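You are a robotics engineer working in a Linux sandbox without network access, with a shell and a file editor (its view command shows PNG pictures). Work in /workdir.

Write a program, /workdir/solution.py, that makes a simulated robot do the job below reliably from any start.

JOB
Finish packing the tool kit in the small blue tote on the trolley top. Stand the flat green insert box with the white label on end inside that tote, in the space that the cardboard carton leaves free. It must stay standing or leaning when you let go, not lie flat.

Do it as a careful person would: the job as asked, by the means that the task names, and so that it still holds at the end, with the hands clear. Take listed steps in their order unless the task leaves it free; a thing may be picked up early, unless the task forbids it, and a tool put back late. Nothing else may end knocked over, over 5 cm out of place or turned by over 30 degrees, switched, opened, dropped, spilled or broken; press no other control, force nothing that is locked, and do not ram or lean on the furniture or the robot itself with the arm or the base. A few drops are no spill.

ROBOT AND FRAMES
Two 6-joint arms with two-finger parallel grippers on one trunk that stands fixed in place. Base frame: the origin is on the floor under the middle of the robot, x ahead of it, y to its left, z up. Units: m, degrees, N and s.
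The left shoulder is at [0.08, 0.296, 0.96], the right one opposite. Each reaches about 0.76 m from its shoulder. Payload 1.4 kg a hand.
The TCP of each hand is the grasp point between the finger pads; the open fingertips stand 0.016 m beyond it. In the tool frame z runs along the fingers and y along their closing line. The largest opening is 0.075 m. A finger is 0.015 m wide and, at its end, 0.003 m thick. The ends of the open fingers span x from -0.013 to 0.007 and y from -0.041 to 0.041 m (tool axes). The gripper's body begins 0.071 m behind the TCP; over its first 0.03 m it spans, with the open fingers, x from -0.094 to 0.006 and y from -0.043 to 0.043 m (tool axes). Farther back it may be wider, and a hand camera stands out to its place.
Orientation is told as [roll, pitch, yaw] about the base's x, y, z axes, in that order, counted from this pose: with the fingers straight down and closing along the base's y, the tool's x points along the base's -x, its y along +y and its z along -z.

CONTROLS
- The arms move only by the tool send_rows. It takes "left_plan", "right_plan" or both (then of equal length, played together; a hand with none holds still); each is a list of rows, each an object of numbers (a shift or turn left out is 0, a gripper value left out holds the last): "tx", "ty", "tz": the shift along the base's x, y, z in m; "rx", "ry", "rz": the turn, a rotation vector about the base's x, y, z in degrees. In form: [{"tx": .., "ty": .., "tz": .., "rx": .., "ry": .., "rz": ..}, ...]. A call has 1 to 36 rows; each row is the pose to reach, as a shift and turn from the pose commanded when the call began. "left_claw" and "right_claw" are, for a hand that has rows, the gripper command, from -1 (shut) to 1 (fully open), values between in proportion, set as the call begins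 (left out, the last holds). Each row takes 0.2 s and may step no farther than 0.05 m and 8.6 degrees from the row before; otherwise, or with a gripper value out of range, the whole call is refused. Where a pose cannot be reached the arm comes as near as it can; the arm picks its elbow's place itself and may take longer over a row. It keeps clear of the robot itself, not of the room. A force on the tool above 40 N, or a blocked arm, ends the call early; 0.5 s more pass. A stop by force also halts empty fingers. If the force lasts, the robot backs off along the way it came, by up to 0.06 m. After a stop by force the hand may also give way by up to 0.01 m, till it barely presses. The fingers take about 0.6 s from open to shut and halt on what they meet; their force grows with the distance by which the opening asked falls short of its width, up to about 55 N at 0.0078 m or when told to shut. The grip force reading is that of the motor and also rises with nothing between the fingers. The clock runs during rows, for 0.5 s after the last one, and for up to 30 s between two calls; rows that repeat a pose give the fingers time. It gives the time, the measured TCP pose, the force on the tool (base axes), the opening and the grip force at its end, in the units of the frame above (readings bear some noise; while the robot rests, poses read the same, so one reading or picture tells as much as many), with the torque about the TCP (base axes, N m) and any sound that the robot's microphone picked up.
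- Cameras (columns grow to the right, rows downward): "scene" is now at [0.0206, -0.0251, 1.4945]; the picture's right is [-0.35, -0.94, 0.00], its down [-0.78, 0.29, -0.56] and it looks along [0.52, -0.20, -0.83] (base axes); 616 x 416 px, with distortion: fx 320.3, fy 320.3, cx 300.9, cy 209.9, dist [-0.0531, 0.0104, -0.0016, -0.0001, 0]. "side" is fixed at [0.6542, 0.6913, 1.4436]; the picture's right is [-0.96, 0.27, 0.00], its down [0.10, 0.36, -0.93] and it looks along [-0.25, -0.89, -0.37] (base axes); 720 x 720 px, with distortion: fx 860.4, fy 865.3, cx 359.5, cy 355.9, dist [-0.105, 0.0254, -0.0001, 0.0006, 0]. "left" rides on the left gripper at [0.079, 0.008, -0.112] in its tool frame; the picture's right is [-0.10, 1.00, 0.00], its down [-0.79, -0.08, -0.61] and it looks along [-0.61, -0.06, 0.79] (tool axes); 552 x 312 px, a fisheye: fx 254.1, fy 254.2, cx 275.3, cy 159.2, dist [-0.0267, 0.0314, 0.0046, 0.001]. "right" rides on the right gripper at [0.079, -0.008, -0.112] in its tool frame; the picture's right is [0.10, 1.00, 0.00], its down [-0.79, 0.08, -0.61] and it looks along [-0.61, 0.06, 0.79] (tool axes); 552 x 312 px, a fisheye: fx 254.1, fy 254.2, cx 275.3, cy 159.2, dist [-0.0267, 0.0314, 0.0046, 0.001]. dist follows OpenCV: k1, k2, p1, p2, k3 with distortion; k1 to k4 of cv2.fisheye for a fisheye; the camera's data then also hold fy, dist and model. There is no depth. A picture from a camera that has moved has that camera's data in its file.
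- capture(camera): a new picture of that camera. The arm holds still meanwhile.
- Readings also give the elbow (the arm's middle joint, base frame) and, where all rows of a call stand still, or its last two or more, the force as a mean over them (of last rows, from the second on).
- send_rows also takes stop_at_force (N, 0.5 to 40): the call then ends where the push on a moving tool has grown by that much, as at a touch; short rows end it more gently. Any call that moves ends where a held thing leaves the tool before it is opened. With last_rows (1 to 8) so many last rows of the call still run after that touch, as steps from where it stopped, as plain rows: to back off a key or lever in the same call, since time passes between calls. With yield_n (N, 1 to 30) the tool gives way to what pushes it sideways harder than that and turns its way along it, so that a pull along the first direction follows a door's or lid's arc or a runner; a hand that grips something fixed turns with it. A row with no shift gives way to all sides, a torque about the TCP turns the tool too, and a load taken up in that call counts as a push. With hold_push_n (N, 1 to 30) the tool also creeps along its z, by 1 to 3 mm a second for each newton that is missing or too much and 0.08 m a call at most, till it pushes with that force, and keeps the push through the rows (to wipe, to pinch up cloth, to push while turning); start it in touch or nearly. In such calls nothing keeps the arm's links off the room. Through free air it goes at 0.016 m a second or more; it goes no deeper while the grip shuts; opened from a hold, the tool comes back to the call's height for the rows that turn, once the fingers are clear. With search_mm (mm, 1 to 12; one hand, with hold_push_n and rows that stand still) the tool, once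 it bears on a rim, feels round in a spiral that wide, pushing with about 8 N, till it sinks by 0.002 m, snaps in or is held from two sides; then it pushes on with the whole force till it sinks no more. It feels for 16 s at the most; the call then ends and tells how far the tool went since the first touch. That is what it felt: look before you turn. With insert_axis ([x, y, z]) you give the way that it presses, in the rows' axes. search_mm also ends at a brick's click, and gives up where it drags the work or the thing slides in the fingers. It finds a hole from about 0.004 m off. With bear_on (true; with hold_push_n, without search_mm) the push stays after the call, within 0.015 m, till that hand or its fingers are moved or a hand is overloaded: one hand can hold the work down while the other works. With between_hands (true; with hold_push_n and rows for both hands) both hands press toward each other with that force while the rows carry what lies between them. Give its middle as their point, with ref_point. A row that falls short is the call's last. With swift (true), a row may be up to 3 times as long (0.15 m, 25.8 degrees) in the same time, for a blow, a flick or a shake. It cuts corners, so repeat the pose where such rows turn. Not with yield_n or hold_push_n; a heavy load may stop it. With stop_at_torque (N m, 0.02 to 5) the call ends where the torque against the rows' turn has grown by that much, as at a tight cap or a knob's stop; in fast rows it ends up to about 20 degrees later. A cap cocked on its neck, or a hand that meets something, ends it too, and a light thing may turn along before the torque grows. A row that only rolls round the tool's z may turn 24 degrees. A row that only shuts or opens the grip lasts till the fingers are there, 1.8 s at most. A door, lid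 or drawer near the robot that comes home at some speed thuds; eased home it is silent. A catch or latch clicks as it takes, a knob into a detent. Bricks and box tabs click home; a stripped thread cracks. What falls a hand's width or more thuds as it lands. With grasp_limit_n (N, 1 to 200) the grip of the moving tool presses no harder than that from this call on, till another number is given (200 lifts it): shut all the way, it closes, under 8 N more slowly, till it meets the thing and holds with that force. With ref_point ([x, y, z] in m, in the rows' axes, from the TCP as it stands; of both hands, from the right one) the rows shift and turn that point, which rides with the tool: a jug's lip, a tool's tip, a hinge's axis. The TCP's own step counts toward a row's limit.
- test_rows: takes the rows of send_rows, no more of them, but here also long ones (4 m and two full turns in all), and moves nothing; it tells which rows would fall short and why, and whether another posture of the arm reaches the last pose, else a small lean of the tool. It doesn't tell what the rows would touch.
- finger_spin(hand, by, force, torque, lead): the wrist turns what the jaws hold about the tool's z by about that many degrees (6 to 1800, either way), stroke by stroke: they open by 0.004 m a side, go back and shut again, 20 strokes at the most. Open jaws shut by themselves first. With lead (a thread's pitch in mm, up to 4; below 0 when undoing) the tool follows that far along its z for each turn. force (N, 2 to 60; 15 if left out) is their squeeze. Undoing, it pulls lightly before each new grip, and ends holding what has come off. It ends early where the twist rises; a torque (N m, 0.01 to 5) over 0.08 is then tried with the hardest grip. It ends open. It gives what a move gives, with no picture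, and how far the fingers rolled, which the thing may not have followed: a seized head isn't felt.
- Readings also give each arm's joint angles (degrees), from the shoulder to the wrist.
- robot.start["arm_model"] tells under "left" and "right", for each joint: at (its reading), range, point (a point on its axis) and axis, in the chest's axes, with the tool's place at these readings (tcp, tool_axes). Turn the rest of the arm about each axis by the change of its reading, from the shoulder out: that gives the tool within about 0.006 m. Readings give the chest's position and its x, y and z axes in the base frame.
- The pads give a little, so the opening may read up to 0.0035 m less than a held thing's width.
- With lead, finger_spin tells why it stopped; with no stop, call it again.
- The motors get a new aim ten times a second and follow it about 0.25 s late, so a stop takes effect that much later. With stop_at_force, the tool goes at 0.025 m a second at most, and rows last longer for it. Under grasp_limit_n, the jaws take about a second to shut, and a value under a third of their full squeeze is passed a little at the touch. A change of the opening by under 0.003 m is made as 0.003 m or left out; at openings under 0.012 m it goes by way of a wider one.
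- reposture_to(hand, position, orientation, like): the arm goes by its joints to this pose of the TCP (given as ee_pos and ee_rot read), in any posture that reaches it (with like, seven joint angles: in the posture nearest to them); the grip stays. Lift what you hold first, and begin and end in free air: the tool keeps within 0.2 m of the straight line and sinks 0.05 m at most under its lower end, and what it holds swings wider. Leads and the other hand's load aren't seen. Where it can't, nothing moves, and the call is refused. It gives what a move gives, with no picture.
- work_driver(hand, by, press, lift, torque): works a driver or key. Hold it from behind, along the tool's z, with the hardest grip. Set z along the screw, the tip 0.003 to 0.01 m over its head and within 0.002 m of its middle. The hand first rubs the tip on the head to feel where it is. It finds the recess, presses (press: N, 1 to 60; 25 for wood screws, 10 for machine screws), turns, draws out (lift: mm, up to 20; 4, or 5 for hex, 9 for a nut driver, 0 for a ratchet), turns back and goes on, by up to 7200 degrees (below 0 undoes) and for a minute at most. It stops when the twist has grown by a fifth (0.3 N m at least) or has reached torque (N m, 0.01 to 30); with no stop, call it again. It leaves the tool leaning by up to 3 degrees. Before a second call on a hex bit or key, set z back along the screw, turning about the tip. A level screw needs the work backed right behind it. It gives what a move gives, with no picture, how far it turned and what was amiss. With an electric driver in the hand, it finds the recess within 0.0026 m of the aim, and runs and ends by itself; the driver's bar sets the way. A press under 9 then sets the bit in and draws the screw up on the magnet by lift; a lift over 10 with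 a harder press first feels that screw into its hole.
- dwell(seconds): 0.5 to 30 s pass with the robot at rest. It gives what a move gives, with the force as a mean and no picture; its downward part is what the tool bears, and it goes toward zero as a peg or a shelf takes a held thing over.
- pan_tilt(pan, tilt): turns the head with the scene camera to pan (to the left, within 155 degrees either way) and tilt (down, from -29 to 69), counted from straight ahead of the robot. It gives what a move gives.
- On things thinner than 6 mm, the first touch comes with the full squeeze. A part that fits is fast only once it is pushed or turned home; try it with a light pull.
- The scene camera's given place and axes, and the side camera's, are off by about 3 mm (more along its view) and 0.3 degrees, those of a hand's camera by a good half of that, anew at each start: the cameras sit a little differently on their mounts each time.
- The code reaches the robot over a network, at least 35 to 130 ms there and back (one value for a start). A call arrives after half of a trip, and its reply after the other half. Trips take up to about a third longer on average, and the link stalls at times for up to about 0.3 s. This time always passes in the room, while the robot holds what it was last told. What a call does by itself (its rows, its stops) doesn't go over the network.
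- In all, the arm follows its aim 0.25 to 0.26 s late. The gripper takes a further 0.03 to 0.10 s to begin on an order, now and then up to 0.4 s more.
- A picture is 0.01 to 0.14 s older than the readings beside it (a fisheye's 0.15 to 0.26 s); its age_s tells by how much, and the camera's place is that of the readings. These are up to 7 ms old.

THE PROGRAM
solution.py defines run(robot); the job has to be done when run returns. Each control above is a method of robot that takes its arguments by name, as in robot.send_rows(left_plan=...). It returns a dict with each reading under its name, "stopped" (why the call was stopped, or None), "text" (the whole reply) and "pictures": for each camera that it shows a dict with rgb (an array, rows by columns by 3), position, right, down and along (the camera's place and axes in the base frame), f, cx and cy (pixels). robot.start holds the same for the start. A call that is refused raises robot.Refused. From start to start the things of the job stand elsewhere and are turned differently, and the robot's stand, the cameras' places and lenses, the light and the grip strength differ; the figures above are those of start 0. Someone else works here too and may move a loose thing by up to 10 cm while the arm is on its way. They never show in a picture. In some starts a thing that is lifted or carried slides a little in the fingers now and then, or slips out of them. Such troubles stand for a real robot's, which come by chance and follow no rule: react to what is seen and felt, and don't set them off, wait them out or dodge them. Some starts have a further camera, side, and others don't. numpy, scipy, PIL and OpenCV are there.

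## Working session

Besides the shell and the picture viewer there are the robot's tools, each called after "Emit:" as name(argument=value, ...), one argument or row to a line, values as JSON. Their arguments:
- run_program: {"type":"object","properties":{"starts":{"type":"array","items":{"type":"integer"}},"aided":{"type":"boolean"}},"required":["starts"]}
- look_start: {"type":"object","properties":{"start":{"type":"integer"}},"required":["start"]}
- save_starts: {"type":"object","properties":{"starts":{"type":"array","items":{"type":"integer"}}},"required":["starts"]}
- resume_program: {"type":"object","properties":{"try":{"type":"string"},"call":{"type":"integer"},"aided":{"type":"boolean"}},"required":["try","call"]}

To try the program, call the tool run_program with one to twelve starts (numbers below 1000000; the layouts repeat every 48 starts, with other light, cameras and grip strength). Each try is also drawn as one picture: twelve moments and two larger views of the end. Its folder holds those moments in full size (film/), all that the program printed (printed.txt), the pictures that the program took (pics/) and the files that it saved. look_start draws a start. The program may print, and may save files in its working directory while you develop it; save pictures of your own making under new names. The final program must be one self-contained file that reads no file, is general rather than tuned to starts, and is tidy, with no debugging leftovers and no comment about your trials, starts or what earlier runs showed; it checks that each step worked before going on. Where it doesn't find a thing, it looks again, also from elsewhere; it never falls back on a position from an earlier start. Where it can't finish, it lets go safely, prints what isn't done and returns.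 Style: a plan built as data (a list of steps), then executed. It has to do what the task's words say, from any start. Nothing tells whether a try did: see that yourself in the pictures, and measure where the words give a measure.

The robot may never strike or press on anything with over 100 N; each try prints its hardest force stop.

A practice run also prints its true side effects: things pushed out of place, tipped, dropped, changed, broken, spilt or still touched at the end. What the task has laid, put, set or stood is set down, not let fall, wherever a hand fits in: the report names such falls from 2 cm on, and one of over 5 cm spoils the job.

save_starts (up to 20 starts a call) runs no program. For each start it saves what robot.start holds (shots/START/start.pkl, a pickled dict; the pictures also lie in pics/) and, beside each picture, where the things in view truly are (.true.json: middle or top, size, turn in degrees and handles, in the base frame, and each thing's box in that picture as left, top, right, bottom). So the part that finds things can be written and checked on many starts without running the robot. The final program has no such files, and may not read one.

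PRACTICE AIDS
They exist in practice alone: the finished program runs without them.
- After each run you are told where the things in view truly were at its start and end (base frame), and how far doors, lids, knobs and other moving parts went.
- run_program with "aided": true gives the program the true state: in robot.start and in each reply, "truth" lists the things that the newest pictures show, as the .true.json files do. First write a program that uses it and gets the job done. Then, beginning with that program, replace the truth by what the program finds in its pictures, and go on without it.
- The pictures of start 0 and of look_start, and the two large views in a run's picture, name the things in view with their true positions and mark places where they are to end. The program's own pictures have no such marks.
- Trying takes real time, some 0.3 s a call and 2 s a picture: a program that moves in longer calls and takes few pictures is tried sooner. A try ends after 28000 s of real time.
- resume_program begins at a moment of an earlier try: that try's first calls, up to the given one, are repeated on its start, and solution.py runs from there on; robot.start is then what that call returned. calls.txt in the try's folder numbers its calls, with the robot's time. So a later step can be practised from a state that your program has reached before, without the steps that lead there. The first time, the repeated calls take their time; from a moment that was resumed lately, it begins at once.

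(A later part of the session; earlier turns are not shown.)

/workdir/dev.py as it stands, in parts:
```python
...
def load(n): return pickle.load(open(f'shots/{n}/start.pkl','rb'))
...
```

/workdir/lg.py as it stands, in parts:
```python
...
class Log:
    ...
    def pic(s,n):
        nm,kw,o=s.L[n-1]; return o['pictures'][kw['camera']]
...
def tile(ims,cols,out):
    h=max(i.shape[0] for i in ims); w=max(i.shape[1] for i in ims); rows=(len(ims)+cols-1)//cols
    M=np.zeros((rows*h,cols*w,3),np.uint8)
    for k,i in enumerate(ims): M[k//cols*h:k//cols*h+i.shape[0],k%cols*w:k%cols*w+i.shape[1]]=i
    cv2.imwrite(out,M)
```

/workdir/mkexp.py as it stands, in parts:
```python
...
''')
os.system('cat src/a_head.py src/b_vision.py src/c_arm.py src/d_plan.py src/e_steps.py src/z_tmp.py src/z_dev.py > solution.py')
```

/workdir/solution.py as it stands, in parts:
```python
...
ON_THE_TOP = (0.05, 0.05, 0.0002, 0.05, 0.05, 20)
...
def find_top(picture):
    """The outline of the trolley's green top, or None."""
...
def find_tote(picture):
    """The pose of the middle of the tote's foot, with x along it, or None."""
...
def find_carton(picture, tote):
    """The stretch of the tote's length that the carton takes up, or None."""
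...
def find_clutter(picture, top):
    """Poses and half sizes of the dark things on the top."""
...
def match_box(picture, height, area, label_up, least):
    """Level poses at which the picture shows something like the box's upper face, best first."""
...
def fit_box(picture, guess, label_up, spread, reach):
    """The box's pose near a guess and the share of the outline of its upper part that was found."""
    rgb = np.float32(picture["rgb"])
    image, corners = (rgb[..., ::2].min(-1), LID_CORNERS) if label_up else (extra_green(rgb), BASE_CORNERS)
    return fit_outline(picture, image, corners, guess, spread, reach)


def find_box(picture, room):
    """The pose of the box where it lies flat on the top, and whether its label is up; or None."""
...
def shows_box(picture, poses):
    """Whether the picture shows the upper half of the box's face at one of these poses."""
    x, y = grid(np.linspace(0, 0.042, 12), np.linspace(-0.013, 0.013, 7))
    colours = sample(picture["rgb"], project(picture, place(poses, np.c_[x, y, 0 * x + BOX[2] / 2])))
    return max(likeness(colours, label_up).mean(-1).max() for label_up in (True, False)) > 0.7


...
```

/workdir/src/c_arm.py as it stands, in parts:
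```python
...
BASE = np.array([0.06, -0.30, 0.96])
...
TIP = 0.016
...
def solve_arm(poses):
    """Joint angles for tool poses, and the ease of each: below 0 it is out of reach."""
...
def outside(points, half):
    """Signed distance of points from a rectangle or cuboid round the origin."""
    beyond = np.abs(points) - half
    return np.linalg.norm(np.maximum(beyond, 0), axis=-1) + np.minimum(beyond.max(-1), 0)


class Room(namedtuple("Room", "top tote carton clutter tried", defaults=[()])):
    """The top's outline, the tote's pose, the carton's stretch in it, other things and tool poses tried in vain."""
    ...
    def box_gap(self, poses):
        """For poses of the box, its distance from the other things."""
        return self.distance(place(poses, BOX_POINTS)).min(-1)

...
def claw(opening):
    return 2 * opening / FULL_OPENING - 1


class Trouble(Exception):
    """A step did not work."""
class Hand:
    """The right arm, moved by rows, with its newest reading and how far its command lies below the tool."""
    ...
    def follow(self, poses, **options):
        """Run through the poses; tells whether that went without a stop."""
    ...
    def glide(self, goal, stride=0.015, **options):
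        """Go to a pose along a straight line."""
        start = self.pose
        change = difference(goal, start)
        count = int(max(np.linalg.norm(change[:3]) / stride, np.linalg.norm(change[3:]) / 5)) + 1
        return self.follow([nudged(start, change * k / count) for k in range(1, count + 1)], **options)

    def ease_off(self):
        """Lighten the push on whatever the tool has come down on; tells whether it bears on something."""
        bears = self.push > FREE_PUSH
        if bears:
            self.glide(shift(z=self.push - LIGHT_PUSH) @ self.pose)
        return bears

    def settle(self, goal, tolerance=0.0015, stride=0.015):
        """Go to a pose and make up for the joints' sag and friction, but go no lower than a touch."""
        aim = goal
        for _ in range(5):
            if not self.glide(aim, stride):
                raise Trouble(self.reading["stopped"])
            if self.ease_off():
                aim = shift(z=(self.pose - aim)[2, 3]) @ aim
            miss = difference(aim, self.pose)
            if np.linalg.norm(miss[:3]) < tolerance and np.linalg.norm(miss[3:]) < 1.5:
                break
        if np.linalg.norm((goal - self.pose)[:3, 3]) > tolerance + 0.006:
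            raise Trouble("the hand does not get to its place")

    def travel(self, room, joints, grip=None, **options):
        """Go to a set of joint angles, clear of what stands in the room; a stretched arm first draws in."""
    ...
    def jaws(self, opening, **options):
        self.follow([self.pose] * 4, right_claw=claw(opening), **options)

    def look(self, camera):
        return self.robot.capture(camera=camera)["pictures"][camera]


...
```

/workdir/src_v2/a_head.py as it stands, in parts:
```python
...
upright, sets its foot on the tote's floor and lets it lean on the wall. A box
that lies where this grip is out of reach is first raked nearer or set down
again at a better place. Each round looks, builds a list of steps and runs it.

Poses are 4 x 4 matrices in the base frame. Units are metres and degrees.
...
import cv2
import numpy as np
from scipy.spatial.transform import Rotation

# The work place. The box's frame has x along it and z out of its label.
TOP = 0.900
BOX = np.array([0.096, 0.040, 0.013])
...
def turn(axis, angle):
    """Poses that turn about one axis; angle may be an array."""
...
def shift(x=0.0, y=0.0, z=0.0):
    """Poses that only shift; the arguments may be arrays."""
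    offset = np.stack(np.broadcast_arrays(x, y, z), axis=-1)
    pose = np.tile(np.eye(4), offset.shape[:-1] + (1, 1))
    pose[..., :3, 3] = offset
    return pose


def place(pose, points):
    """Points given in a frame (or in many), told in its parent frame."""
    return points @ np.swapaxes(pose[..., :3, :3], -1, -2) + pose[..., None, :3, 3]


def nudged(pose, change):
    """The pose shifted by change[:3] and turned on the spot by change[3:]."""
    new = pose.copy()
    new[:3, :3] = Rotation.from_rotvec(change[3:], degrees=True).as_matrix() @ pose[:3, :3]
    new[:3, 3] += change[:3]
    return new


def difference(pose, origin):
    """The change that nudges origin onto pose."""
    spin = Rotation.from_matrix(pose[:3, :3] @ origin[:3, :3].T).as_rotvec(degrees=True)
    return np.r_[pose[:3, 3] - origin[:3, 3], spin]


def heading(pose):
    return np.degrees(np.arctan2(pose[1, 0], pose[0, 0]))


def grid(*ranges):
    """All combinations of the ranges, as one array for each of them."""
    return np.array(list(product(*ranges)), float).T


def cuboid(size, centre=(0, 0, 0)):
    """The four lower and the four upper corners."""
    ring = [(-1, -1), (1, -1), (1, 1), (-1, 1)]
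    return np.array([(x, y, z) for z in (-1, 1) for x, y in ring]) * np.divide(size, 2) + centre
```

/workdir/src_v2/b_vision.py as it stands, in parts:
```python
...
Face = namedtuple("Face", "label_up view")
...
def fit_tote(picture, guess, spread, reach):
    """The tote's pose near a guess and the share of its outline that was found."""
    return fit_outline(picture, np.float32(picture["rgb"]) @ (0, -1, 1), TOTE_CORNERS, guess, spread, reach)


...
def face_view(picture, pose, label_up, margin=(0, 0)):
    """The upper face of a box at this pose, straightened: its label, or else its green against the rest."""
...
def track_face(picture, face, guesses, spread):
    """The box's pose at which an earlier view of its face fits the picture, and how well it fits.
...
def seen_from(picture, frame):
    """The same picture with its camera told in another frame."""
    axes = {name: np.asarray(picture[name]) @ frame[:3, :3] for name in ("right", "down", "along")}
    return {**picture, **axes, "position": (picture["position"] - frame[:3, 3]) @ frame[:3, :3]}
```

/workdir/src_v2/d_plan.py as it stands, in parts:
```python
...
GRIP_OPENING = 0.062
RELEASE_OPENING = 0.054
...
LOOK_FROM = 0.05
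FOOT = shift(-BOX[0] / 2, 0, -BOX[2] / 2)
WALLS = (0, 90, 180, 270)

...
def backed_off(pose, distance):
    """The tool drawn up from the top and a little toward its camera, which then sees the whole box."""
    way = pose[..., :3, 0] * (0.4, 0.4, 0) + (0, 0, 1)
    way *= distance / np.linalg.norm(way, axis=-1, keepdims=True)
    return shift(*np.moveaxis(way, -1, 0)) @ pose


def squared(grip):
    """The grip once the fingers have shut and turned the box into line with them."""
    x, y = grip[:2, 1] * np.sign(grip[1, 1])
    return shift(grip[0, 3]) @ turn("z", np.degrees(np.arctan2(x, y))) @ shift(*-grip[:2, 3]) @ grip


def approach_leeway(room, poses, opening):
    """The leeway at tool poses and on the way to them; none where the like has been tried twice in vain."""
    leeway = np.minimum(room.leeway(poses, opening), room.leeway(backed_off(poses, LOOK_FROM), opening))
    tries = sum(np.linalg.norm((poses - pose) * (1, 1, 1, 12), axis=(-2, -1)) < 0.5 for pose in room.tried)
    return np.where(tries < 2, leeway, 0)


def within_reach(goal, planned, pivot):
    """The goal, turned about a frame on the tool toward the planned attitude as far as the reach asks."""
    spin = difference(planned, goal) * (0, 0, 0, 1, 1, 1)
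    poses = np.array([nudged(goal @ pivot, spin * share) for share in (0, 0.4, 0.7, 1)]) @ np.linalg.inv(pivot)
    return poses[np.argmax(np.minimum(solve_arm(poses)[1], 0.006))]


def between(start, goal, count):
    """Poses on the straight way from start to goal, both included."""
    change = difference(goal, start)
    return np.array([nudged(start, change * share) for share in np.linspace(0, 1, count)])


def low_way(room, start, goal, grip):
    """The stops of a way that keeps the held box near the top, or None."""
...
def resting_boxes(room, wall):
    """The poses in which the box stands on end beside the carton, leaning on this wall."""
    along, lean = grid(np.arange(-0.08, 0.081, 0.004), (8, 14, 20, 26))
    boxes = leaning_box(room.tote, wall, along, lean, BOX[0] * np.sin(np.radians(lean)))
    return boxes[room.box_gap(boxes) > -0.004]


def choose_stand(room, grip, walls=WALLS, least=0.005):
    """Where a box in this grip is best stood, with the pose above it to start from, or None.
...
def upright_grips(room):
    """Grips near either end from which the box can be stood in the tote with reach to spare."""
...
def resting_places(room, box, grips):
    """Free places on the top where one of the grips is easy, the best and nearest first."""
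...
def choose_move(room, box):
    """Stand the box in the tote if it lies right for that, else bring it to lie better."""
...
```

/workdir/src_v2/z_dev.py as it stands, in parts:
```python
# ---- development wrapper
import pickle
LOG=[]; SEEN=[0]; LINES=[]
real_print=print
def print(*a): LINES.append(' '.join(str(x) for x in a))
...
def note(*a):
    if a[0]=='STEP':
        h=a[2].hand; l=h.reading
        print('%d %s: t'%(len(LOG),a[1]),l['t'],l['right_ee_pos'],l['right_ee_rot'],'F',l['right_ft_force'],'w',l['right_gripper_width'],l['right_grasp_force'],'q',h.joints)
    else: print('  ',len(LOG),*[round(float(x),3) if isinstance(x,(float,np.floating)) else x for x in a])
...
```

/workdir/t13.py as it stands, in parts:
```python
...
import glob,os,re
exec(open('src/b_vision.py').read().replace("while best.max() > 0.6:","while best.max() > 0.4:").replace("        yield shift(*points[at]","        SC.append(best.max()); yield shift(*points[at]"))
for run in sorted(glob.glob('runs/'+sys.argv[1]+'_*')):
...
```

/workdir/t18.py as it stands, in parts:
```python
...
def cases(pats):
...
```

```bash
cd /workdir && cat > t25.py <<'E'
from t18 import *
IF=(0.012,0.002,0.008,2,15,4); HH=(0.012, 0.002, 0.004, 0.05, 0.05, 0.05); RE=(0.012, 0.012, 0.012, 5, 5, 5)
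def lean(b): return np.degrees(np.arcsin(b[0,0]))
def tl(t): return (90-t['tilt'])*abs(np.cos(np.radians(t['yaw'])))
def tfoot(t,T): return T['centre'][0]+.067-(t['centre'][0]-.048*np.sin(np.radians(tl(t)))+.0065)
out=[]
for c in cases(['016','017','018','019','021']):
    face=c['face']; held=np.linalg.inv(squared(c['grip'])); tote=c['tote']; k=0
    h,t,T=c['down']
    if t is None: continue
    for n,kind in c['ev']:
        if kind not in('held','tote'): continue
        p,hh,tt=c['pics'][n]
        if kind=='held':
            near=seen_from(p,hh); vis=np.isfinite(face_view(near,held,face.label_up)).mean()
            held,fit=track_face(near,face,turn('y',(0,-15,15,-30,30))@held,IF) if vis>.7 else track_face(near,face,[held],HH)
            if k<2: face=Face(face.label_up,face_view(near,held,face.label_up))
            k+=1
        else:
            X,f=fit_tote(p,tote,RE,45)
            if f>.6: tote=X
    nd=c['ev'][-1][0]; p=Log(c['run']).pic(nd+1)
    out.append(dict(run=c['run'],face=tuple(face),held=held,tote=tote,tote0=c['tote'],h=h,t=t,T=T,p=p))
pickle.dump(out,open('final.pkl','wb')); print(len(out))
E
time python t25.py; cat > t26.py <<'E'
from lg import *
IF=(0.012,0.002,0.008,2,15,4); HH=(0.012, 0.002, 0.004, 0.05, 0.05, 0.05); RE=(0.012, 0.012, 0.012, 5, 5, 5)
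def lean(b): return np.degrees(np.arcsin(b[0,0]))
def tl(t): return (90-t['tilt'])*abs(np.cos(np.radians(t['yaw'])))
def tfoot(t,T): return T['centre'][0]+.067-(t['centre'][0]-.048*np.sin(np.radians(tl(t)))+.0065)
C=pickle.load(open('final.pkl','rb'))
def err(c,held,tote):
    b=c['tote0']@np.linalg.inv(tote)@c['h']@held; foot=(np.linalg.inv(c['tote0'])@b@FOOT)[:3,3]; t=c['t']
    return np.array([lean(b)-tl(t),1e3*(.067-abs(foot[1])-tfoot(t,c['T'])),1e3*(foot[2]-.005-(t['foot_top_z'][0]-.905))])
if __name__=='__main__':
  R=[];ims=[]
  for c in C:
    face=Face(*c['face']); near=seen_from(c['p'],c['h']); held=c['held']
    vis=np.isfinite(face_view(near,held,face.label_up)).mean()
    a,fa=track_face(near,face,[held],IF); b,fb=track_face(near,face,[held],HH)
    X,f=fit_tote(c['p'],c['tote'],RE,45)
    R.append([err(c,held,c['tote']),err(c,a,c['tote']),err(c,b,c['tote']),err(c,a,X)])
    print(c['run'].ljust(13),'vis %.2f'%vis,'old',np.round(R[-1][0]),'full %.2f'%fa,np.round(R[-1][1]),'shift %.2f'%fb,np.round(R[-1][2]),'tote %.2f'%f,np.round(R[-1][3]))
    ims.append(cv2.resize(c['p']['rgb'][...,::-1],None,fx=.6,fy=.6))
  R=np.array(R); print(R.mean(0),R.std(0),sep='\n'); tile(ims[-12:],4,'pics/final_views.png')
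E
python t26.py
```

```text
53
016_start48   vis 0.00 old [ 1.  1. -1.] full 0.00 [ 1.  1. -1.] shift 0.00 [ 1.  1. -1.] tote 0.40 [ 2. -0. -1.]
016_start49   vis 0.11 old [ 1.  2. -1.] full 0.00 [ 2. -2. 11.] shift 0.00 [ 1. -3. 10.] tote 0.40 [ 2. -2. 10.]
016_start50   vis 0.54 old [3. 4. 3.] full -0.01 [  8.  12. -15.] shift -0.02 [  3.   9. -15.] tote 0.00 [  8.  12. -15.]
016_start51   vis 0.00 old [ 0. -1.  0.] full 0.00 [ 0. -1.  0.] shift 0.00 [ 0. -1.  0.] tote 0.47 [-0.  0. -0.]
016_start52   vis 0.00 old [ 1.  2. -2.] full 0.00 [ 1.  2. -2.] shift 0.00 [ 1.  2. -2.] tote 0.20 [ 1.  1. -2.]
016_start53   vis 0.11 old [ 1.  2. -1.] full 0.00 [ 3. -2. 19.] shift 0.00 [ 1. -8. 18.] tote 0.43 [ 3. -2. 19.]
016_start54   vis 0.00 old [4. 2. 0.] full 0.00 [ -7. -14.  25.] shift 0.00 [  4. -14.  26.] tote 0.43 [ -8. -14.  24.]
016_start55   vis 0.37 old [-0.  1.  1.] full 0.21 [-3. -6. 19.] shift 0.25 [-0. -5. 19.] tote 0.07 [-3. -8. 18.]
016_start56   vis 0.00 old [3. 1. 1.] full 0.00 [3. 1. 1.] shift 0.00 [3. 1. 1.] tote 0.23 [ 3. -2.  0.]
016_start57   vis 0.00 old [ 2.  3. -2.] full 0.00 [ 2.  3. -2.] shift 0.00 [ 2.  3. -2.] tote 0.50 [-0.  8. -4.]
016_start58   vis 0.00 old [3. 2. 1.] full 0.00 [3. 2. 1.] shift 0.00 [3. 2. 1.] tote 0.40 [2. 5. 0.]
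016_start59   vis 0.39 old [-1. -3.  1.] full 0.98 [-2. -5.  2.] shift 0.98 [-1. -3.  2.] tote 0.94 [-2. -4. -1.]
017_start50   vis 0.00 old [ 4. -1.  1.] full 0.00 [ 4. -1.  1.] shift 0.00 [ 4. -1.  1.] tote 0.73 [2. 4. 1.]
017_start60   vis 0.34 old [ 0.  1. -0.] full 0.00 [  4.  10. -18.] shift 0.00 [  0.  10. -18.] tote 0.30 [  4.  10. -19.]
017_start61   vis 0.49 old [ 1.  1. -2.] full 0.95 [ 3.  3. -1.] shift 0.95 [ 1.  2. -1.] tote 0.88 [ 3.  2. -1.]
017_start62   vis 0.00 old [ 1.  2. -1.] full 0.00 [ 1. -6. 24.] shift 0.00 [ 1. -8. 25.] tote 0.37 [ 0. -5. 24.]
017_start63   vis 0.00 old [2. 6. 2.] full 0.00 [2. 6. 2.] shift 0.00 [2. 6. 2.] tote 0.17 [2. 5. 1.]
017_start64   vis 0.00 old [ 3.  2. -1.] full 0.00 [ 3.  2. -1.] shift 0.00 [ 3.  2. -1.] tote 0.43 [ 4.  2. -2.]
017_start66   vis 0.00 old [4. 3. 0.] full 0.00 [4. 3. 0.] shift 0.00 [4. 3. 0.] tote 0.37 [ 4.  5. -0.]
017_start67   vis 0.09 old [-2. -3.  2.] full 0.00 [-0. -2.  6.] shift 0.00 [-2. -6.  5.] tote 0.88 [-7. -1. 16.]
017_start98   vis 0.00 old [5. 6. 2.] full 0.00 [1. 3. 7.] shift 0.00 [5. 6. 2.] tote 0.13 [1. 3. 7.]
017_start102  vis 0.00 old [4. 4. 0.] full 0.00 [4. 4. 0.] shift 0.00 [4. 4. 0.] tote 0.27 [5. 1. 0.]
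017_start107  vis 0.00 old [ 1. -1.  3.] full 0.00 [ 1. -1.  3.] shift 0.00 [ 1. -1.  3.] tote 0.33 [ 2. -3.  1.]
018_start9    vis 0.01 old [ 0.  1. -2.] full 0.00 [ 0.  1. -3.] shift 0.00 [ 0. -0. -2.] tote 0.47 [ 1.  2. -2.]
018_start65   vis 0.00 old [ 0. -2.  0.] full 0.00 [ 0. -2.  0.] shift 0.00 [ 0. -2.  0.] tote 0.30 [ 1. -6.  0.]
018_start104  vis 0.00 old [ 2.  0. -1.] full 0.00 [ 2.  0. -1.] shift 0.00 [ 2.  0. -1.] tote 0.40 [ 1.  3. -1.]
018_start113  vis 0.00 old [2. 2. 3.] full 0.00 [2. 2. 3.] shift 0.00 [2. 2. 3.] tote 0.37 [2. 3. 0.]
018_start146  vis 0.00 old [-0. -2.  7.] full 0.00 [-0. -2.  7.] shift 0.00 [-0. -2.  7.] tote 0.33 [-1. -2.  6.]
018_start155  vis 0.09 old [2. 1. 1.] full 0.00 [9. 2. 3.] shift 0.00 [ 2. -0.  1.] tote 0.78 [9. 3. 2.]
019_start96   vis 0.00 old [ 1.  3. -1.] full 0.00 [ 1.  3. -1.] shift 0.00 [ 1.  3. -1.] tote 0.20 [ 1.  2. -2.]
019_start97   vis 0.95 old [ 2.  2. -2.] full 0.98 [ 3.  3. -2.] shift 0.98 [ 2.  3. -2.] tote 0.82 [ 3. -0. -1.]
019_start99   vis 0.00 old [-1. -2.  0.] full 0.00 [-1. -2.  0.] shift 0.00 [-1. -2.  0.] tote 0.30 [-1. -2.  0.]
019_start100  vis 0.00 old [ 0.  2. -2.] full 0.00 [ 0.  2. -2.] shift 0.00 [ 0.  2. -2.] tote 0.47 [ 1.  1. -2.]
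019_start101  vis 0.31 old [ 1.  1. -1.] full 0.00 [ -3.   6. -24.] shift 0.00 [  1.  16. -24.] tote 0.23 [ -3.   6. -24.]
019_start103  vis 0.00 old [1. 1. 1.] full 0.00 [1. 1. 1.] shift 0.00 [1. 1. 1.] tote 0.23 [ 2. -2.  2.]
019_start105  vis 0.00 old [ 4.  3. -1.] full 0.00 [ 4.  3. -1.] shift 0.00 [ 4.  3. -1.] tote 0.50 [ 3.  5. -1.]
019_start106  vis 1.00 old [-82. -83.  51.] full 0.11 [-82. -87.  46.] shift 0.03 [-82. -80.  48.] tote 0.43 [-83. -87.  47.]
019_start108  vis 0.00 old [ 3.  4. -1.] full 0.00 [ 3.  4. -1.] shift 0.00 [ 3.  4. -1.] tote 0.33 [3. 5. 0.]
019_start109  vis 0.17 old [1. 1. 2.] full 0.00 [7. 3. 3.] shift 0.00 [ 1. -2.  2.] tote 0.91 [ 8.  3. -0.]
019_start110  vis 0.04 old [4. 4. 1.] full 0.00 [10.  6.  2.] shift 0.00 [ 4.  5. -0.] tote 0.73 [10.  7.  4.]
019_start161  vis 0.03 old [ 1. -0.  1.] full 0.00 [ -2. -11.  28.] shift 0.00 [  1. -16.  26.] tote 0.81 [ -2. -10.  27.]
021_start111  vis 0.40 old [ 0.  1. -1.] full 0.07 [-0.  1. -4.] shift 0.07 [ 0.  1. -4.] tote 0.00 [-0.  1. -4.]
021_start112  vis 0.00 old [ 2. -1.  0.] full 0.00 [-10. -14.  23.] shift 0.00 [  2. -15.  24.] tote 0.43 [-10. -14.  23.]
021_start114  vis 0.00 old [0. 1. 1.] full 0.00 [0. 1. 1.] shift 0.00 [0. 1. 1.] tote 0.37 [-0.  3. -0.]
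021_start115  vis 0.00 old [ 2.  1. -1.] full 0.00 [ 2.  1. -1.] shift 0.00 [ 2.  1. -1.] tote 0.23 [ 2.  1. -1.]
021_start144  vis 0.00 old [ 1.  2. -1.] full 0.00 [ 1.  2. -1.] shift 0.00 [ 1.  2. -1.] tote 0.20 [ 1. -1. -0.]
021_start145  vis 0.00 old [ 2.  4. -1.] full 0.00 [ 2.  4. -1.] shift 0.00 [ 2.  4. -1.] tote 0.40 [ 1.  6. -3.]
021_start147  vis 0.00 old [1. 0. 4.] full 0.00 [1. 0. 4.] shift 0.00 [ 1. -7. 16.] tote 0.30 [ 1. -2.  1.]
021_start148  vis 0.00 old [1. 0. 1.] full 0.00 [1. 0. 1.] shift 0.00 [1. 0. 1.] tote 0.47 [-1.  4. -1.]
021_start149  vis 0.12 old [ 2.  2. -0.] full 0.00 [ 4.  3. -0.] shift 0.00 [ 2.  1. -0.] tote 0.79 [4. 5. 0.]
021_start150  vis 0.00 old [-1.  1. -1.] full 0.00 [-1.  1. -1.] shift 0.00 [-1.  1. -1.] tote 0.27 [-0. -1.  2.]
021_start151  vis 0.14 old [8. 8. 9.] full 0.00 [10.  9.  4.] shift 0.00 [ 8. 11.  3.] tote 0.80 [10. 11.  3.]
021_start153  vis 0.00 old [ 2.  2. -2.] full 0.00 [ 2.  2. -2.] shift 0.00 [ 2.  2. -2.] tote 0.30 [ 1.  4. -1.]
[[ 0.165  -0.1386  1.3071]
 [ 0.1232 -0.8569  3.043 ]
 [ 0.1652 -1.197   3.1335]
 [-0.1572 -0.66    2.7715]]
[[11.4773 11.6302  7.1771]
 [11.9034 12.8815 10.9464]
 [11.4759 12.2991 11.239 ]
 [12.0098 13.009  11.0875]]
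real	0m54.157s
user	0m53.393s
sys	0m0.939s
```

View /workdir/pics/final_views.png

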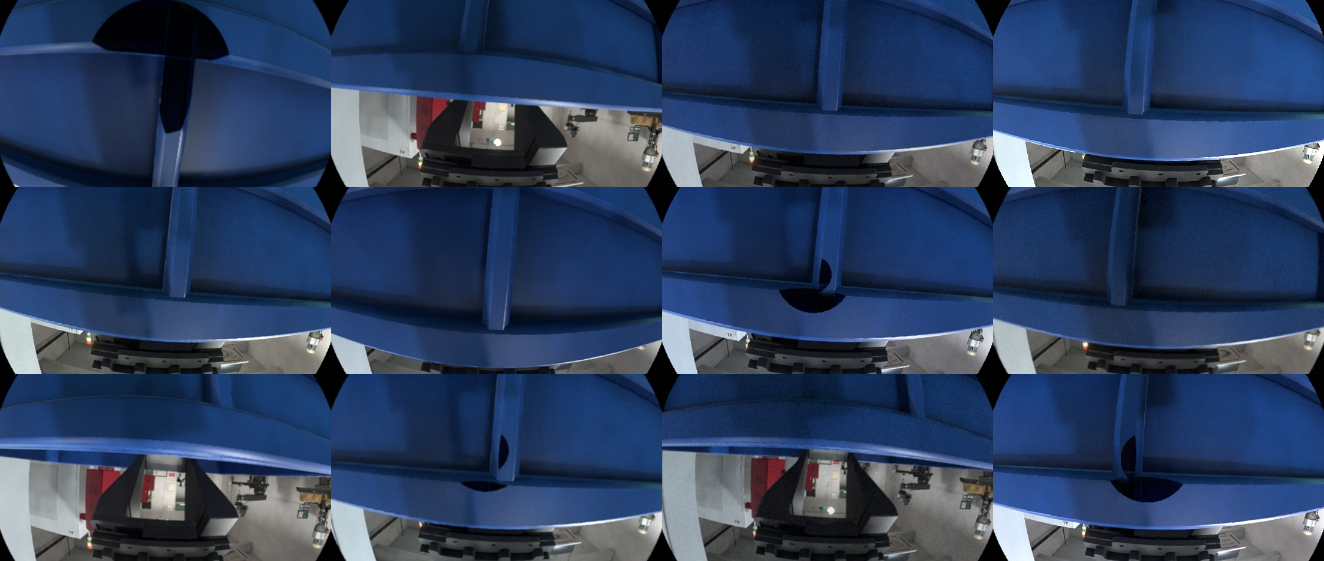

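```bash
cd /workdir && cp -r src src_v3 && cat > src/e_steps.py <<'E'
# --------------------------------------------------------------- the steps

PARK = np.array([-6.0, -28, 85, 75, 90, 0])
HEAD_VIEWS = [(-15, 48), (-32, 44), (5, 52)]
LOOKOUTS = np.array([(-22, 18, 85, 10, 62, -105), (0, 20, 65, 40, 90, -95)])
GRIP_FORCE = 20
GOOD_FIT = 0.6

# How far a pose may be from where it is expected (three shifts, three turns).
IN_SIGHT = (0.02, 0.02, 0.008, 4, 4, 10)
SEEN_AGAIN = (0.006, 0.006, 0.006, 1.5, 1.5, 3)
IN_THE_FINGERS = (0.012, 0.002, 0.008, 2, 15, 4)
HALF_HIDDEN = (0.012, 0.002, 0.004, 0.05, 0.05, 0.05)
READING_ERROR = (0.012, 0.012, 0.012, 5, 5, 5)


class Job:
    """What is known of the work place, and the steps that act on it.

    seen is the box's pose as the hand's camera finds it, grip the tool's pose
    in the box's frame and way_out the pose from which the hand entered the tote.
    """

    def __init__(self, robot):
        self.robot, self.hand = robot, Hand(robot)
        self.room = self.label_up = self.move = None
        self.seen = self.face = self.grip = self.stand = self.way_out = None
        self.holding = self.done = False
        self.tried = []

    # Looking round

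    def park(self):
        hand = self.hand
        if self.room is None and hand.pose[2, 3] < TOP + 0.1:
            hand.glide(shift(-0.02, 0, TOP + 0.1 - hand.pose[2, 3]) @ hand.pose, 0.03)
        hand.travel(self.room, PARK)

    def head_views(self):
        """Pictures of the top from the head, each of which renews the room."""
        for pan, tilt in HEAD_VIEWS:
            self.robot.pan_tilt(pan=pan, tilt=tilt)
            picture = self.hand.look("scene")
            top, tote = find_top(picture), find_tote(picture)
            carton = tote is not None and find_carton(picture, tote)
            if top is not None and carton:
                self.room = Room(top, tote, carton, find_clutter(picture, top), self.tried)
                yield picture

    def hand_views(self):
        """Pictures from the hand of what the tote hides from the head."""
        x, y, _ = self.room.tote[:3, 3] - BASE
        for joints in LOOKOUTS + (np.degrees(np.arctan2(y, x)), 0, 0, 0, 0, 0):
            self.hand.travel(self.room, joints, right_claw=1)
            picture = self.hand.look("right")
            tote, share = fit_tote(picture, self.room.tote, READING_ERROR, 30)
            note('lookout', share, difference(tote, self.room.tote))
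            yield seen_from(picture, tote @ np.linalg.inv(self.room.tote)) if share > 0.5 else picture

    def choose_from(self, picture):
        """Choose the next move if the picture shows the box on the top; tells whether it does."""
        found = find_box(picture, self.room)
        if found:
            box, self.label_up = found
            self.move = choose_move(self.room, box)
            note('MOVE', self.move.kind, self.label_up, self.move.box[:2, 3], heading(self.move.box), self.move.grip[:3, 3], self.move.grip[:3, 2], self.move.goal is not None and self.move.goal[:2, 3])
        return bool(found)

    def survey(self):
        """See that the box stands in the tote, or else find it and choose the next move."""
        for picture in self.head_views():
            if self.stand is not None:
                self.done = shows_box(picture, resting_boxes(self.room, self.stand.wall))
            if self.done or self.choose_from(picture):
                return
        if self.room is None:
            raise Trouble("the tote with its carton is not to be seen")
        if not any(self.choose_from(picture) for picture in self.hand_views()):
            raise Trouble("the box is not to be seen lying on the top")

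    # Reaching for the box

    def go_over(self):
        pose = self.move.box @ self.move.grip
        self.tried.append(pose)
        joints, _ = solve_arm(backed_off(pose, LOOK_FROM))
        self.hand.travel(self.room, joints, right_claw=claw(self.move.opening))

    def sight(self):
        """Find the box with the hand's camera and remember the look of its face."""
        picture, box = self.hand.look("right"), self.move.box
        x, y, _ = box[:3, 3]
        guesses = [box]
        for height in (TOP, TOP - 0.01, TOP + 0.01):
            for guess in match_box(picture, height, (x - 0.1, x + 0.1, y - 0.1, y + 0.1), self.label_up, 0.4):
                guesses.append(guess if guess[:3, 0] @ box[:3, 0] > 0 else guess @ turn("z", 180))
        fits = [fit_box(picture, guess, self.label_up, IN_SIGHT, 10) for guess in guesses]
        self.seen, share = max(fits, key=lambda fit: fit[1] - 0.01 * norm(difference(fit[0], box)[3:5]))
        note('sight', share, difference(self.seen, box))
        if share < GOOD_FIT or not small(difference(self.seen, box), 0.03, 15):
            raise Trouble("the box is not where it was")
        self.face = Face(self.label_up, face_view(picture, self.seen, self.label_up))

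    def approach(self, distance, tolerance):
        """Bring the fingers to a distance from their place on the box."""
        goal = backed_off(self.seen @ self.move.grip, distance)
        self.hand.settle(within_reach(goal, self.move.box @ self.move.grip, FINGERTIPS), tolerance)

    def close_in(self, distance, tolerance):
        """Approach the box and see it again from there."""
        self.approach(distance, tolerance)
        seen, fit = track_face(self.hand.look("right"), self.face, [self.seen], SEEN_AGAIN)
        note('miss', fit, (np.linalg.inv(seen) @ self.hand.pose @ FINGERTIPS - self.move.grip @ FINGERTIPS)[:3, 3], difference(seen, self.move.box))
        if fit < GOOD_FIT or norm((seen - self.seen)[:3, 3]) > 0.015:
            raise Trouble("the box is not where it was")
        self.seen, self.grip = seen, np.linalg.inv(seen) @ self.hand.pose

    def straddle(self):
        for _ in range(3):
            self.close_in(0, 0.0015)
            miss = np.abs(((self.grip - self.move.grip) @ FINGERTIPS)[:3, 3])
            if np.all(miss < (0.004, 0.004, 0.002)):
                return
        if np.any(miss > (0.008, 0.008, 0.005)):
            raise Trouble("the fingers do not get to the box")

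    def drag(self):
        hand, move = self.hand, self.move
        self.approach(0, 0.002)
        if move.kind == "drag":
            hand.glide(shift(z=-0.011) @ hand.pose, 0.004)
        note('pressed', hand.pose[:3, 3], hand.reading['right_ft_force'])
        hand.glide(shift(*(move.goal - move.box)[:2, 3], -0.003) @ hand.pose, 0.008)

    # Holding the box

    @property
    def held_box(self):
        return self.hand.pose @ np.linalg.inv(self.grip)

    def holds(self):
        return self.holding and abs(self.hand.opening - BOX[1]) < 0.005

    def check_hold(self):
        if not self.holds():
            raise Trouble("the box is not in the fingers")

    def grasp(self):
        self.hand.jaws(0, grasp_limit_n=GRIP_FORCE)
        self.holding, self.grip = True, squared(self.grip)
        self.check_hold()
        self.tried.clear()

    def lift(self):
        """Raise the box a little, and away from whatever it lies near."""
        ways = shift(*grid((0, -0.008, 0.008), (0, -0.008, 0.008)), 0.021)
        leeway = np.minimum(self.room.leeway(ways @ self.hand.pose, BOX[1]),
                            self.room.box_gap(ways @ self.held_box))
        self.hand.settle(ways[np.argmax(np.minimum(leeway, 0.015))] @ self.hand.pose, 0.008, 0.01)
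        self.check_hold()

    def measure_grip(self):
        """See how the box sits in the fingers, where it may have slid; returns the picture."""
        self.check_hold()
        picture = self.hand.look("right")
        near, before = seen_from(picture, self.hand.pose), np.linalg.inv(self.grip)
        if np.isfinite(face_view(near, before, self.label_up)).mean() > 0.7:
            held, fit = track_face(near, self.face, turn("y", (0, -15, 15, -30, 30)) @ before, IN_THE_FINGERS)
        else:
            held, fit = track_face(near, self.face, [before], HALF_HIDDEN)
        note('held', fit, difference(held, before), np.linalg.inv(held)[:3, 3], np.isfinite(face_view(near, held, self.label_up)).mean())
        if fit < GOOD_FIT:
            raise Trouble("the box has turned in the fingers")
        # The plain underside tells the pose too coarsely for small changes.
        if self.label_up or not small(difference(held, before), 0.006, 7):
            self.grip = np.linalg.inv(held)
        return picture

    def check_grip(self):
        """Make sure that the fingers still have a good hold, and remember how that looks."""
        near = seen_from(self.measure_grip(), self.hand.pose)
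        self.face = Face(self.label_up, face_view(near, np.linalg.inv(self.grip), self.label_up))
        along, _, up = (self.grip @ FINGERTIPS)[:3, 3]
        if up > 0.002 or along > BOX[0] / 2 - 0.003:
            raise Trouble("the box has slid to the fingertips")

    def let_go(self, opening):
        self.hand.jaws(opening)
        self.holding = False

    def back_off(self):
        self.hand.glide(backed_off(self.hand.pose, LOOK_FROM))

    # Laying the box on the top

    def choose_place(self, from_tote):
        """Choose where to lay the held box for a new grip."""
        here = self.move.box if from_tote else self.held_box
        places = resting_places(self.room, here, upright_grips(self.room))
        fitting = places[approach_leeway(self.room, places @ squared(self.move.grip), GRIP_OPENING) > 0.012]
        self.move = self.move._replace(goal=fitting[0] if len(fitting) else self.move.box)

    def laid(self, height):
        """The tool's pose with the box as flat as may be and its lowest corner at height over its goal."""
        goal, held = self.move.goal, np.linalg.inv(self.grip)
        pose = within_reach(goal @ self.grip, goal @ squared(self.move.grip), held)
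        top = TOP + (self.seen - self.move.box)[2, 3]
        return shift(z=top + height - lowest_corner(pose @ held)) @ pose

    def carry(self):
        """Bring the box just over its goal, keeping it low where the way is free."""
        over = self.laid(0.018)
        stops = low_way(self.room, self.hand.pose, over, self.grip)
        note('low way', stops and len(stops))
        if stops is None:
            self.hand.travel(self.room, solve_arm(over)[0], self.grip)
        for pose in stops or []:
            self.hand.glide(pose)
            self.check_hold()

    def set_down(self):
        self.hand.settle(self.laid(0.012), 0.003)
        self.hand.glide(shift(z=-0.015) @ self.hand.pose, 0.005)
        self.hand.ease_off()

    def sink(self):
        """Lower the box where it is until it bears on something."""
        self.hand.glide(shift(z=TOP - lowest_corner(self.held_box)) @ self.hand.pose, 0.005, stop_at_force=20)
        self.hand.ease_off()

    # Standing the box in the tote

    def plan_stand(self, walls, least):
        stand = choose_stand(self.room, self.grip, walls, least)
        if stand is None:
            raise Trouble("the box cannot be stood from this grip")
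        self.stand = stand
        note('stand', stand.wall, stand.leeway, (np.linalg.inv(self.room.tote) @ stand.final @ FOOT)[:2, 3], np.degrees(np.arccos((np.linalg.inv(self.room.tote) @ stand.final)[2, 2])))

    def tip_upright(self):
        self.plan_stand(WALLS, 0.003)
        self.hand.travel(self.room, solve_arm(self.stand.above @ self.grip)[0], self.grip)
        self.way_out = self.hand.pose

    def check_tote(self):
        """Make sure that the tote has stayed, and keep clear of wherever the carton is now."""
        picture = self.hand.look("scene")
        tote, share = fit_tote(picture, self.room.tote, ON_THE_TOP, 5)
        note('check tote', share, difference(tote, self.room.tote))
        if share < 0.35:
            raise Trouble("the tote is not where it was")
        carton = self.room.carton + (find_carton(picture, tote) or ())
        self.room = self.room._replace(carton=(min(carton), max(carton)))

    def lower(self, share):
        """Lower the box part of the way, then see where the tote truly is from the hand."""
        self.plan_stand([self.stand.wall], 0)
        box = nudged(self.stand.above, share * difference(self.stand.final, self.stand.above))
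        self.hand.settle(box @ self.grip, 0.006, 0.01)
        tote, fit = fit_tote(self.measure_grip(), self.room.tote, READING_ERROR, 45)
        note('tote', fit, difference(tote, self.room.tote))
        if fit > GOOD_FIT:
            self.room = self.room._replace(tote=tote)

    def touch_down(self):
        """Set the foot on the floor; where it strays on the way down, aim off by that much and do it again."""
        self.plan_stand([self.stand.wall], 0)
        aim = foot = self.stand.final @ FOOT
        grip = np.linalg.inv(FOOT) @ self.grip
        for _ in range(3):
            self.hand.settle(shift(z=0.008) @ aim @ grip, 0.003, 0.01)
            self.hand.glide(shift(z=-0.001) @ aim @ grip, 0.005)
            self.hand.ease_off()
            self.check_hold()
            miss = difference(self.held_box @ FOOT, foot)
            note('foot miss', miss)
            stray = miss * (1, 1, 0, 1, 1, 1)
            if small(stray, 0.007, 3):
                break
            aim = nudged(aim, -0.7 * stray)
        if abs(miss[2]) > 0.012 or not small(stray, 0.012, 5):
            raise Trouble("the foot does not get to its place")
        note('down', (np.linalg.inv(self.room.tote) @ self.held_box @ FOOT)[:3, 3], np.degrees(np.arccos((np.linalg.inv(self.room.tote) @ self.held_box)[2, 2]))); self.hand.look("right")

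    def draw_back(self):
        self.hand.glide(self.hand.pose @ shift(z=-0.035), 0.008)

    def rise(self):
        """Leave the tote the way the hand came in."""
        self.hand.glide(self.way_out, 0.01)
        self.way_out = None


# --------------------------------------------------------------- the plans

MOST_MOVES = 20

Step = namedtuple("Step", "title action arguments", defaults=[()])

BACK_OFF = Step("back off", Job.back_off)
OPEN = Step("open the fingers", Job.let_go, [RELEASE_OPENING])
RISE = Step("rise out of the tote", Job.rise)

LOOKING = [Step("move the arm out of the view", Job.park),
           Step("find the box and a move for it", Job.survey)]

REACHING = [Step("go over the box", Job.go_over),
            Step("find it with the hand's camera", Job.sight),
            Step("close in on it", Job.close_in, [0.022, 0.004])]

DRAGGING = [Step("drag the box nearer", Job.drag),
            BACK_OFF]

PICKING = [Step("bring the fingers round it", Job.straddle),
           Step("grasp the box", Job.grasp),
           Step("lift it", Job.lift)]

LAYING = [Step("carry the box to a free place", Job.carry),
          Step("set it down", Job.set_down),
          Step("let go", Job.let_go, [GRIP_OPENING]),
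          BACK_OFF]

STANDING = [Step("check the grip", Job.check_grip),
            Step("tip it upright over the tote", Job.tip_upright),
            Step("check the grip again", Job.check_grip),
            Step("check the tote", Job.check_tote),
            Step("dip its foot into the tote", Job.lower, [0.35]),
            Step("lower it further", Job.lower, [0.6]),
            Step("set its foot on the floor", Job.touch_down),
            Step("let it lean on the wall", Job.let_go, [RELEASE_OPENING]),
            Step("draw the fingers back", Job.draw_back),
            RISE]

LETTING_GO = [Step("lower the box where it is", Job.sink),
              OPEN,
              BACK_OFF]

PLANS = {"hook": REACHING + DRAGGING,
         "drag": REACHING + DRAGGING,
         "carry": REACHING + PICKING + LAYING,
         "stand": REACHING + PICKING + STANDING}


def recovery_plan(job):
    """The steps that free the hand after a trouble, with the box set down first if it is held."""
    rise = [] if job.way_out is None else [RISE]
    if job.holds():
        return rise + [Step("choose a free place", Job.choose_place, [bool(rise)])] + LAYING
    return ([OPEN] if job.holding else []) + (rise or [BACK_OFF])


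def execute(job, plan):
    """Run the steps up to the first that fails; tells whether all worked."""
    for title, action, arguments in plan:
        try:
            action(job, *arguments)
            note('STEP', title, job)
        except (Trouble, job.robot.Refused) as trouble:
            print(f"Trouble: could not {title}: {trouble}")
            note('', job.hand.look("scene") is None, job.hand.look("right") is None)
            return False
    return True


def recover(job):
    if not any(execute(job, recovery_plan(job)) for _ in range(3)) and job.holding:
        execute(job, LETTING_GO)


def run(robot):
    job, moves = Job(robot), 0
    while any(execute(job, LOOKING) for _ in range(2)) and not job.done and moves < MOST_MOVES:
        moves += 1
        if not execute(job, PLANS[job.move.kind]):
            recover(job)
    if job.done:
        print("The job is done: the insert box stands on end in the tote.")
    else:
        print("Not done: the insert box is not seen standing in the tote.")
E
python - <<'E'
import re
def sub(p,pairs):
    s=open(p).read()
    for a,b in pairs:
        assert a in s,(p,a)
        s=s.replace(a,b)
    open(p,'w').write(s)
sub('src/a_head.py',[('''is first raked nearer or set down
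again at a better place. Each round looks, builds a list of steps and runs it.
''','''is first dragged nearer or set down
again at a better place. Each round looks, chooses a move and runs its plan, a
list of steps (see the end of the file), until the box is seen to stand.
'''),
('import numpy as np\n','import numpy as np\nfrom numpy.linalg import inv, norm\n'),
('''def heading(pose):
    return np.degrees(np.arctan2(pose[1, 0], pose[0, 0]))
''','''def small(change, distance, angle):
    return norm(change[:3]) < distance and norm(change[3:]) < angle


def between(start, goal, count):
    """Poses on the straight way from start to goal, both included."""
    change = difference(goal, start)
    return np.array([nudged(start, change * share) for share in np.linspace(0, 1, count)])
'''),
('''* np.divide(size, 2) + centre
''','''* np.divide(size, 2) + centre


def lowest_corner(box):
    return place(box, cuboid(BOX))[:, 2].min()
''')])
sub('src/d_plan.py',[('''def between(start, goal, count):
    """Poses on the straight way from start to goal, both included."""
    change = difference(goal, start)
    return np.array([nudged(start, change * share) for share in np.linspace(0, 1, count)])


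''',''),
('FOOT = shift(-BOX[0] / 2, 0, -BOX[2] / 2)\n','FINGERTIPS = shift(z=TIP)\nFOOT = shift(-BOX[0] / 2, 0, -BOX[2] / 2)\n')])
sub('src/c_arm.py',[('''        start = self.pose
        change = difference(goal, start)
        count = int(max(np.linalg.norm(change[:3]) / stride, np.linalg.norm(change[3:]) / 5)) + 1
        return self.follow([nudged(start, change * k / count) for k in range(1, count + 1)], **options)
''','''        change = difference(goal, self.pose)
        count = int(max(norm(change[:3]) / stride, norm(change[3:]) / 5)) + 1
        return self.follow(between(self.pose, goal, count + 1)[1:], **options)
'''),
('''            miss = difference(aim, self.pose)
            if np.linalg.norm(miss[:3]) < tolerance and np.linalg.norm(miss[3:]) < 1.5:
''','''            if small(difference(aim, self.pose), tolerance, 1.5):
''')])
for f in ('a_head','b_vision','c_arm','d_plan','e_steps'):
    p=f'src/{f}.py'; s=open(p).read()
    s=s.replace('np.linalg.norm(','norm(').replace('np.linalg.inv(','inv(')
    open(p,'w').write(s)
s=open('src/z_dev.py').read()
s=s.replace('import pickle\n','import pickle\ndef heading(pose): return np.degrees(np.arctan2(pose[1, 0], pose[0, 0]))\n')
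open('src/z_dev.py','w').write(s)
E
cat > mkfinal.sh <<'E'
cd /workdir; python - <<'P'
parts=[open(f'src/{f}.py').read() for f in ('a_head','b_vision','c_arm','d_plan','e_steps')]
parts=[''.join(l for l in p.splitlines(True) if not l.strip().startswith('note(')).strip('\n') for p in parts]
open('solution.py','w').write('\n\n\n'.join(parts)+'\n')
exec(open('solution.py').read())
P
E
sh mkfinal.sh; awk 'length>110{print FILENAME": "FNR": "length": "$0}' solution.py; python -m pyflakes solution.py 2>&1 | head
```

```text
solution.py: 317: 114:     dark = (np.abs(red) < 0.2) & (np.abs(blue) < 0.3) & (colours[..., 1] < np.median(colours[is_mat(colours), 1]))
solution.py: 318: 118:     on_top = cv2.fillConvexPoly(np.zeros(dark.shape, np.uint8), np.int32((top - points[0, 0, :2]) / CELL)[:, ::-1], 1)
solution.py: 319: 115:     found = [blob for blob in blobs(dark & cv2.erode(on_top, np.ones((15, 15)))) if blob.sum() * CELL ** 2 > 0.004]
solution.py: 335: 111:         core, ring = (np.float32(part / part.sum()) for part in (beyond < -0.002, abs(beyond - 0.008) < 0.004))
solution.py: 336: 119:         scores.append(cv2.filter2D(like, -1, core - ring) / np.maximum(1 - 0.8 * cv2.filter2D(unknown, -1, core), 0.5))
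solution.py: 340: 111:         yield shift(*points[at][:2], height + BOX[2] / 2) @ turn("z", yaws[np.argmax([s[at] for s in scores])])
solution.py: 385: 112:                     / (cv2.GaussianBlur(np.float32(known), (0, 0), width) + 1e-6) for width in (blur, 3 * blur))
solution.py: 398: 111:         scores = cv2.matchTemplate(*(np.float32(np.nan_to_num(detail(view, 2))) for view in (wide, face.view)),
solution.py: 472: 120:     tip = [(-0.009, 0.002, TIP), (0.007, 0.002, TIP), (0.007, 0.005, 0.006), (-0.016, 0.004, 0.007), (-0.022, 0.005, 0)]
solution.py: 476: 114:                   np.linspace((-0.031, s * (half + 0.007), -0.011, 0), (-0.05, s * (half + 0.012), -0.033, 0), 3),
solution.py: 493: 116:     """The top's outline, the tote's pose, the carton's stretch in it, other things and tool poses tried in vain."""
solution.py: 560: 122:         return shift(*self.reading["right_ee_pos"]) @ turn("z", yaw) @ turn("y", pitch) @ turn("x", roll) @ turn("y", 180)
solution.py: 782: 116:     on_top = np.array([min(room.on_top(corner) for corner in corners) for corners in place(poses, cuboid(BOX)[:4])])
solution.py: 816: 125:     end, spot, tilt, roll = grid(np.arange(0, 360, 15), spots, np.arange(-45, 1, 9), (0, -12, 12, -24, 24, -40, 40, -55, 55))
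solution.py: 832: 123:     free = room.box_gap(np.array([between(box, goal, 5) for goal in goals])).min(1) > min(room.box_gap(box), 0.015) - 0.002
solution.py: 835: 119:     now, *merit = (min(approach_leeway(room, pose @ later, GRIP_OPENING).max(), 0.028) for pose in [box, *goals[free]])
solution.py: 1118: 111:         """Set the foot on the floor; where it strays on the way down, aim off by that much and do it again."""
python3.13: No module named pyflakes
```

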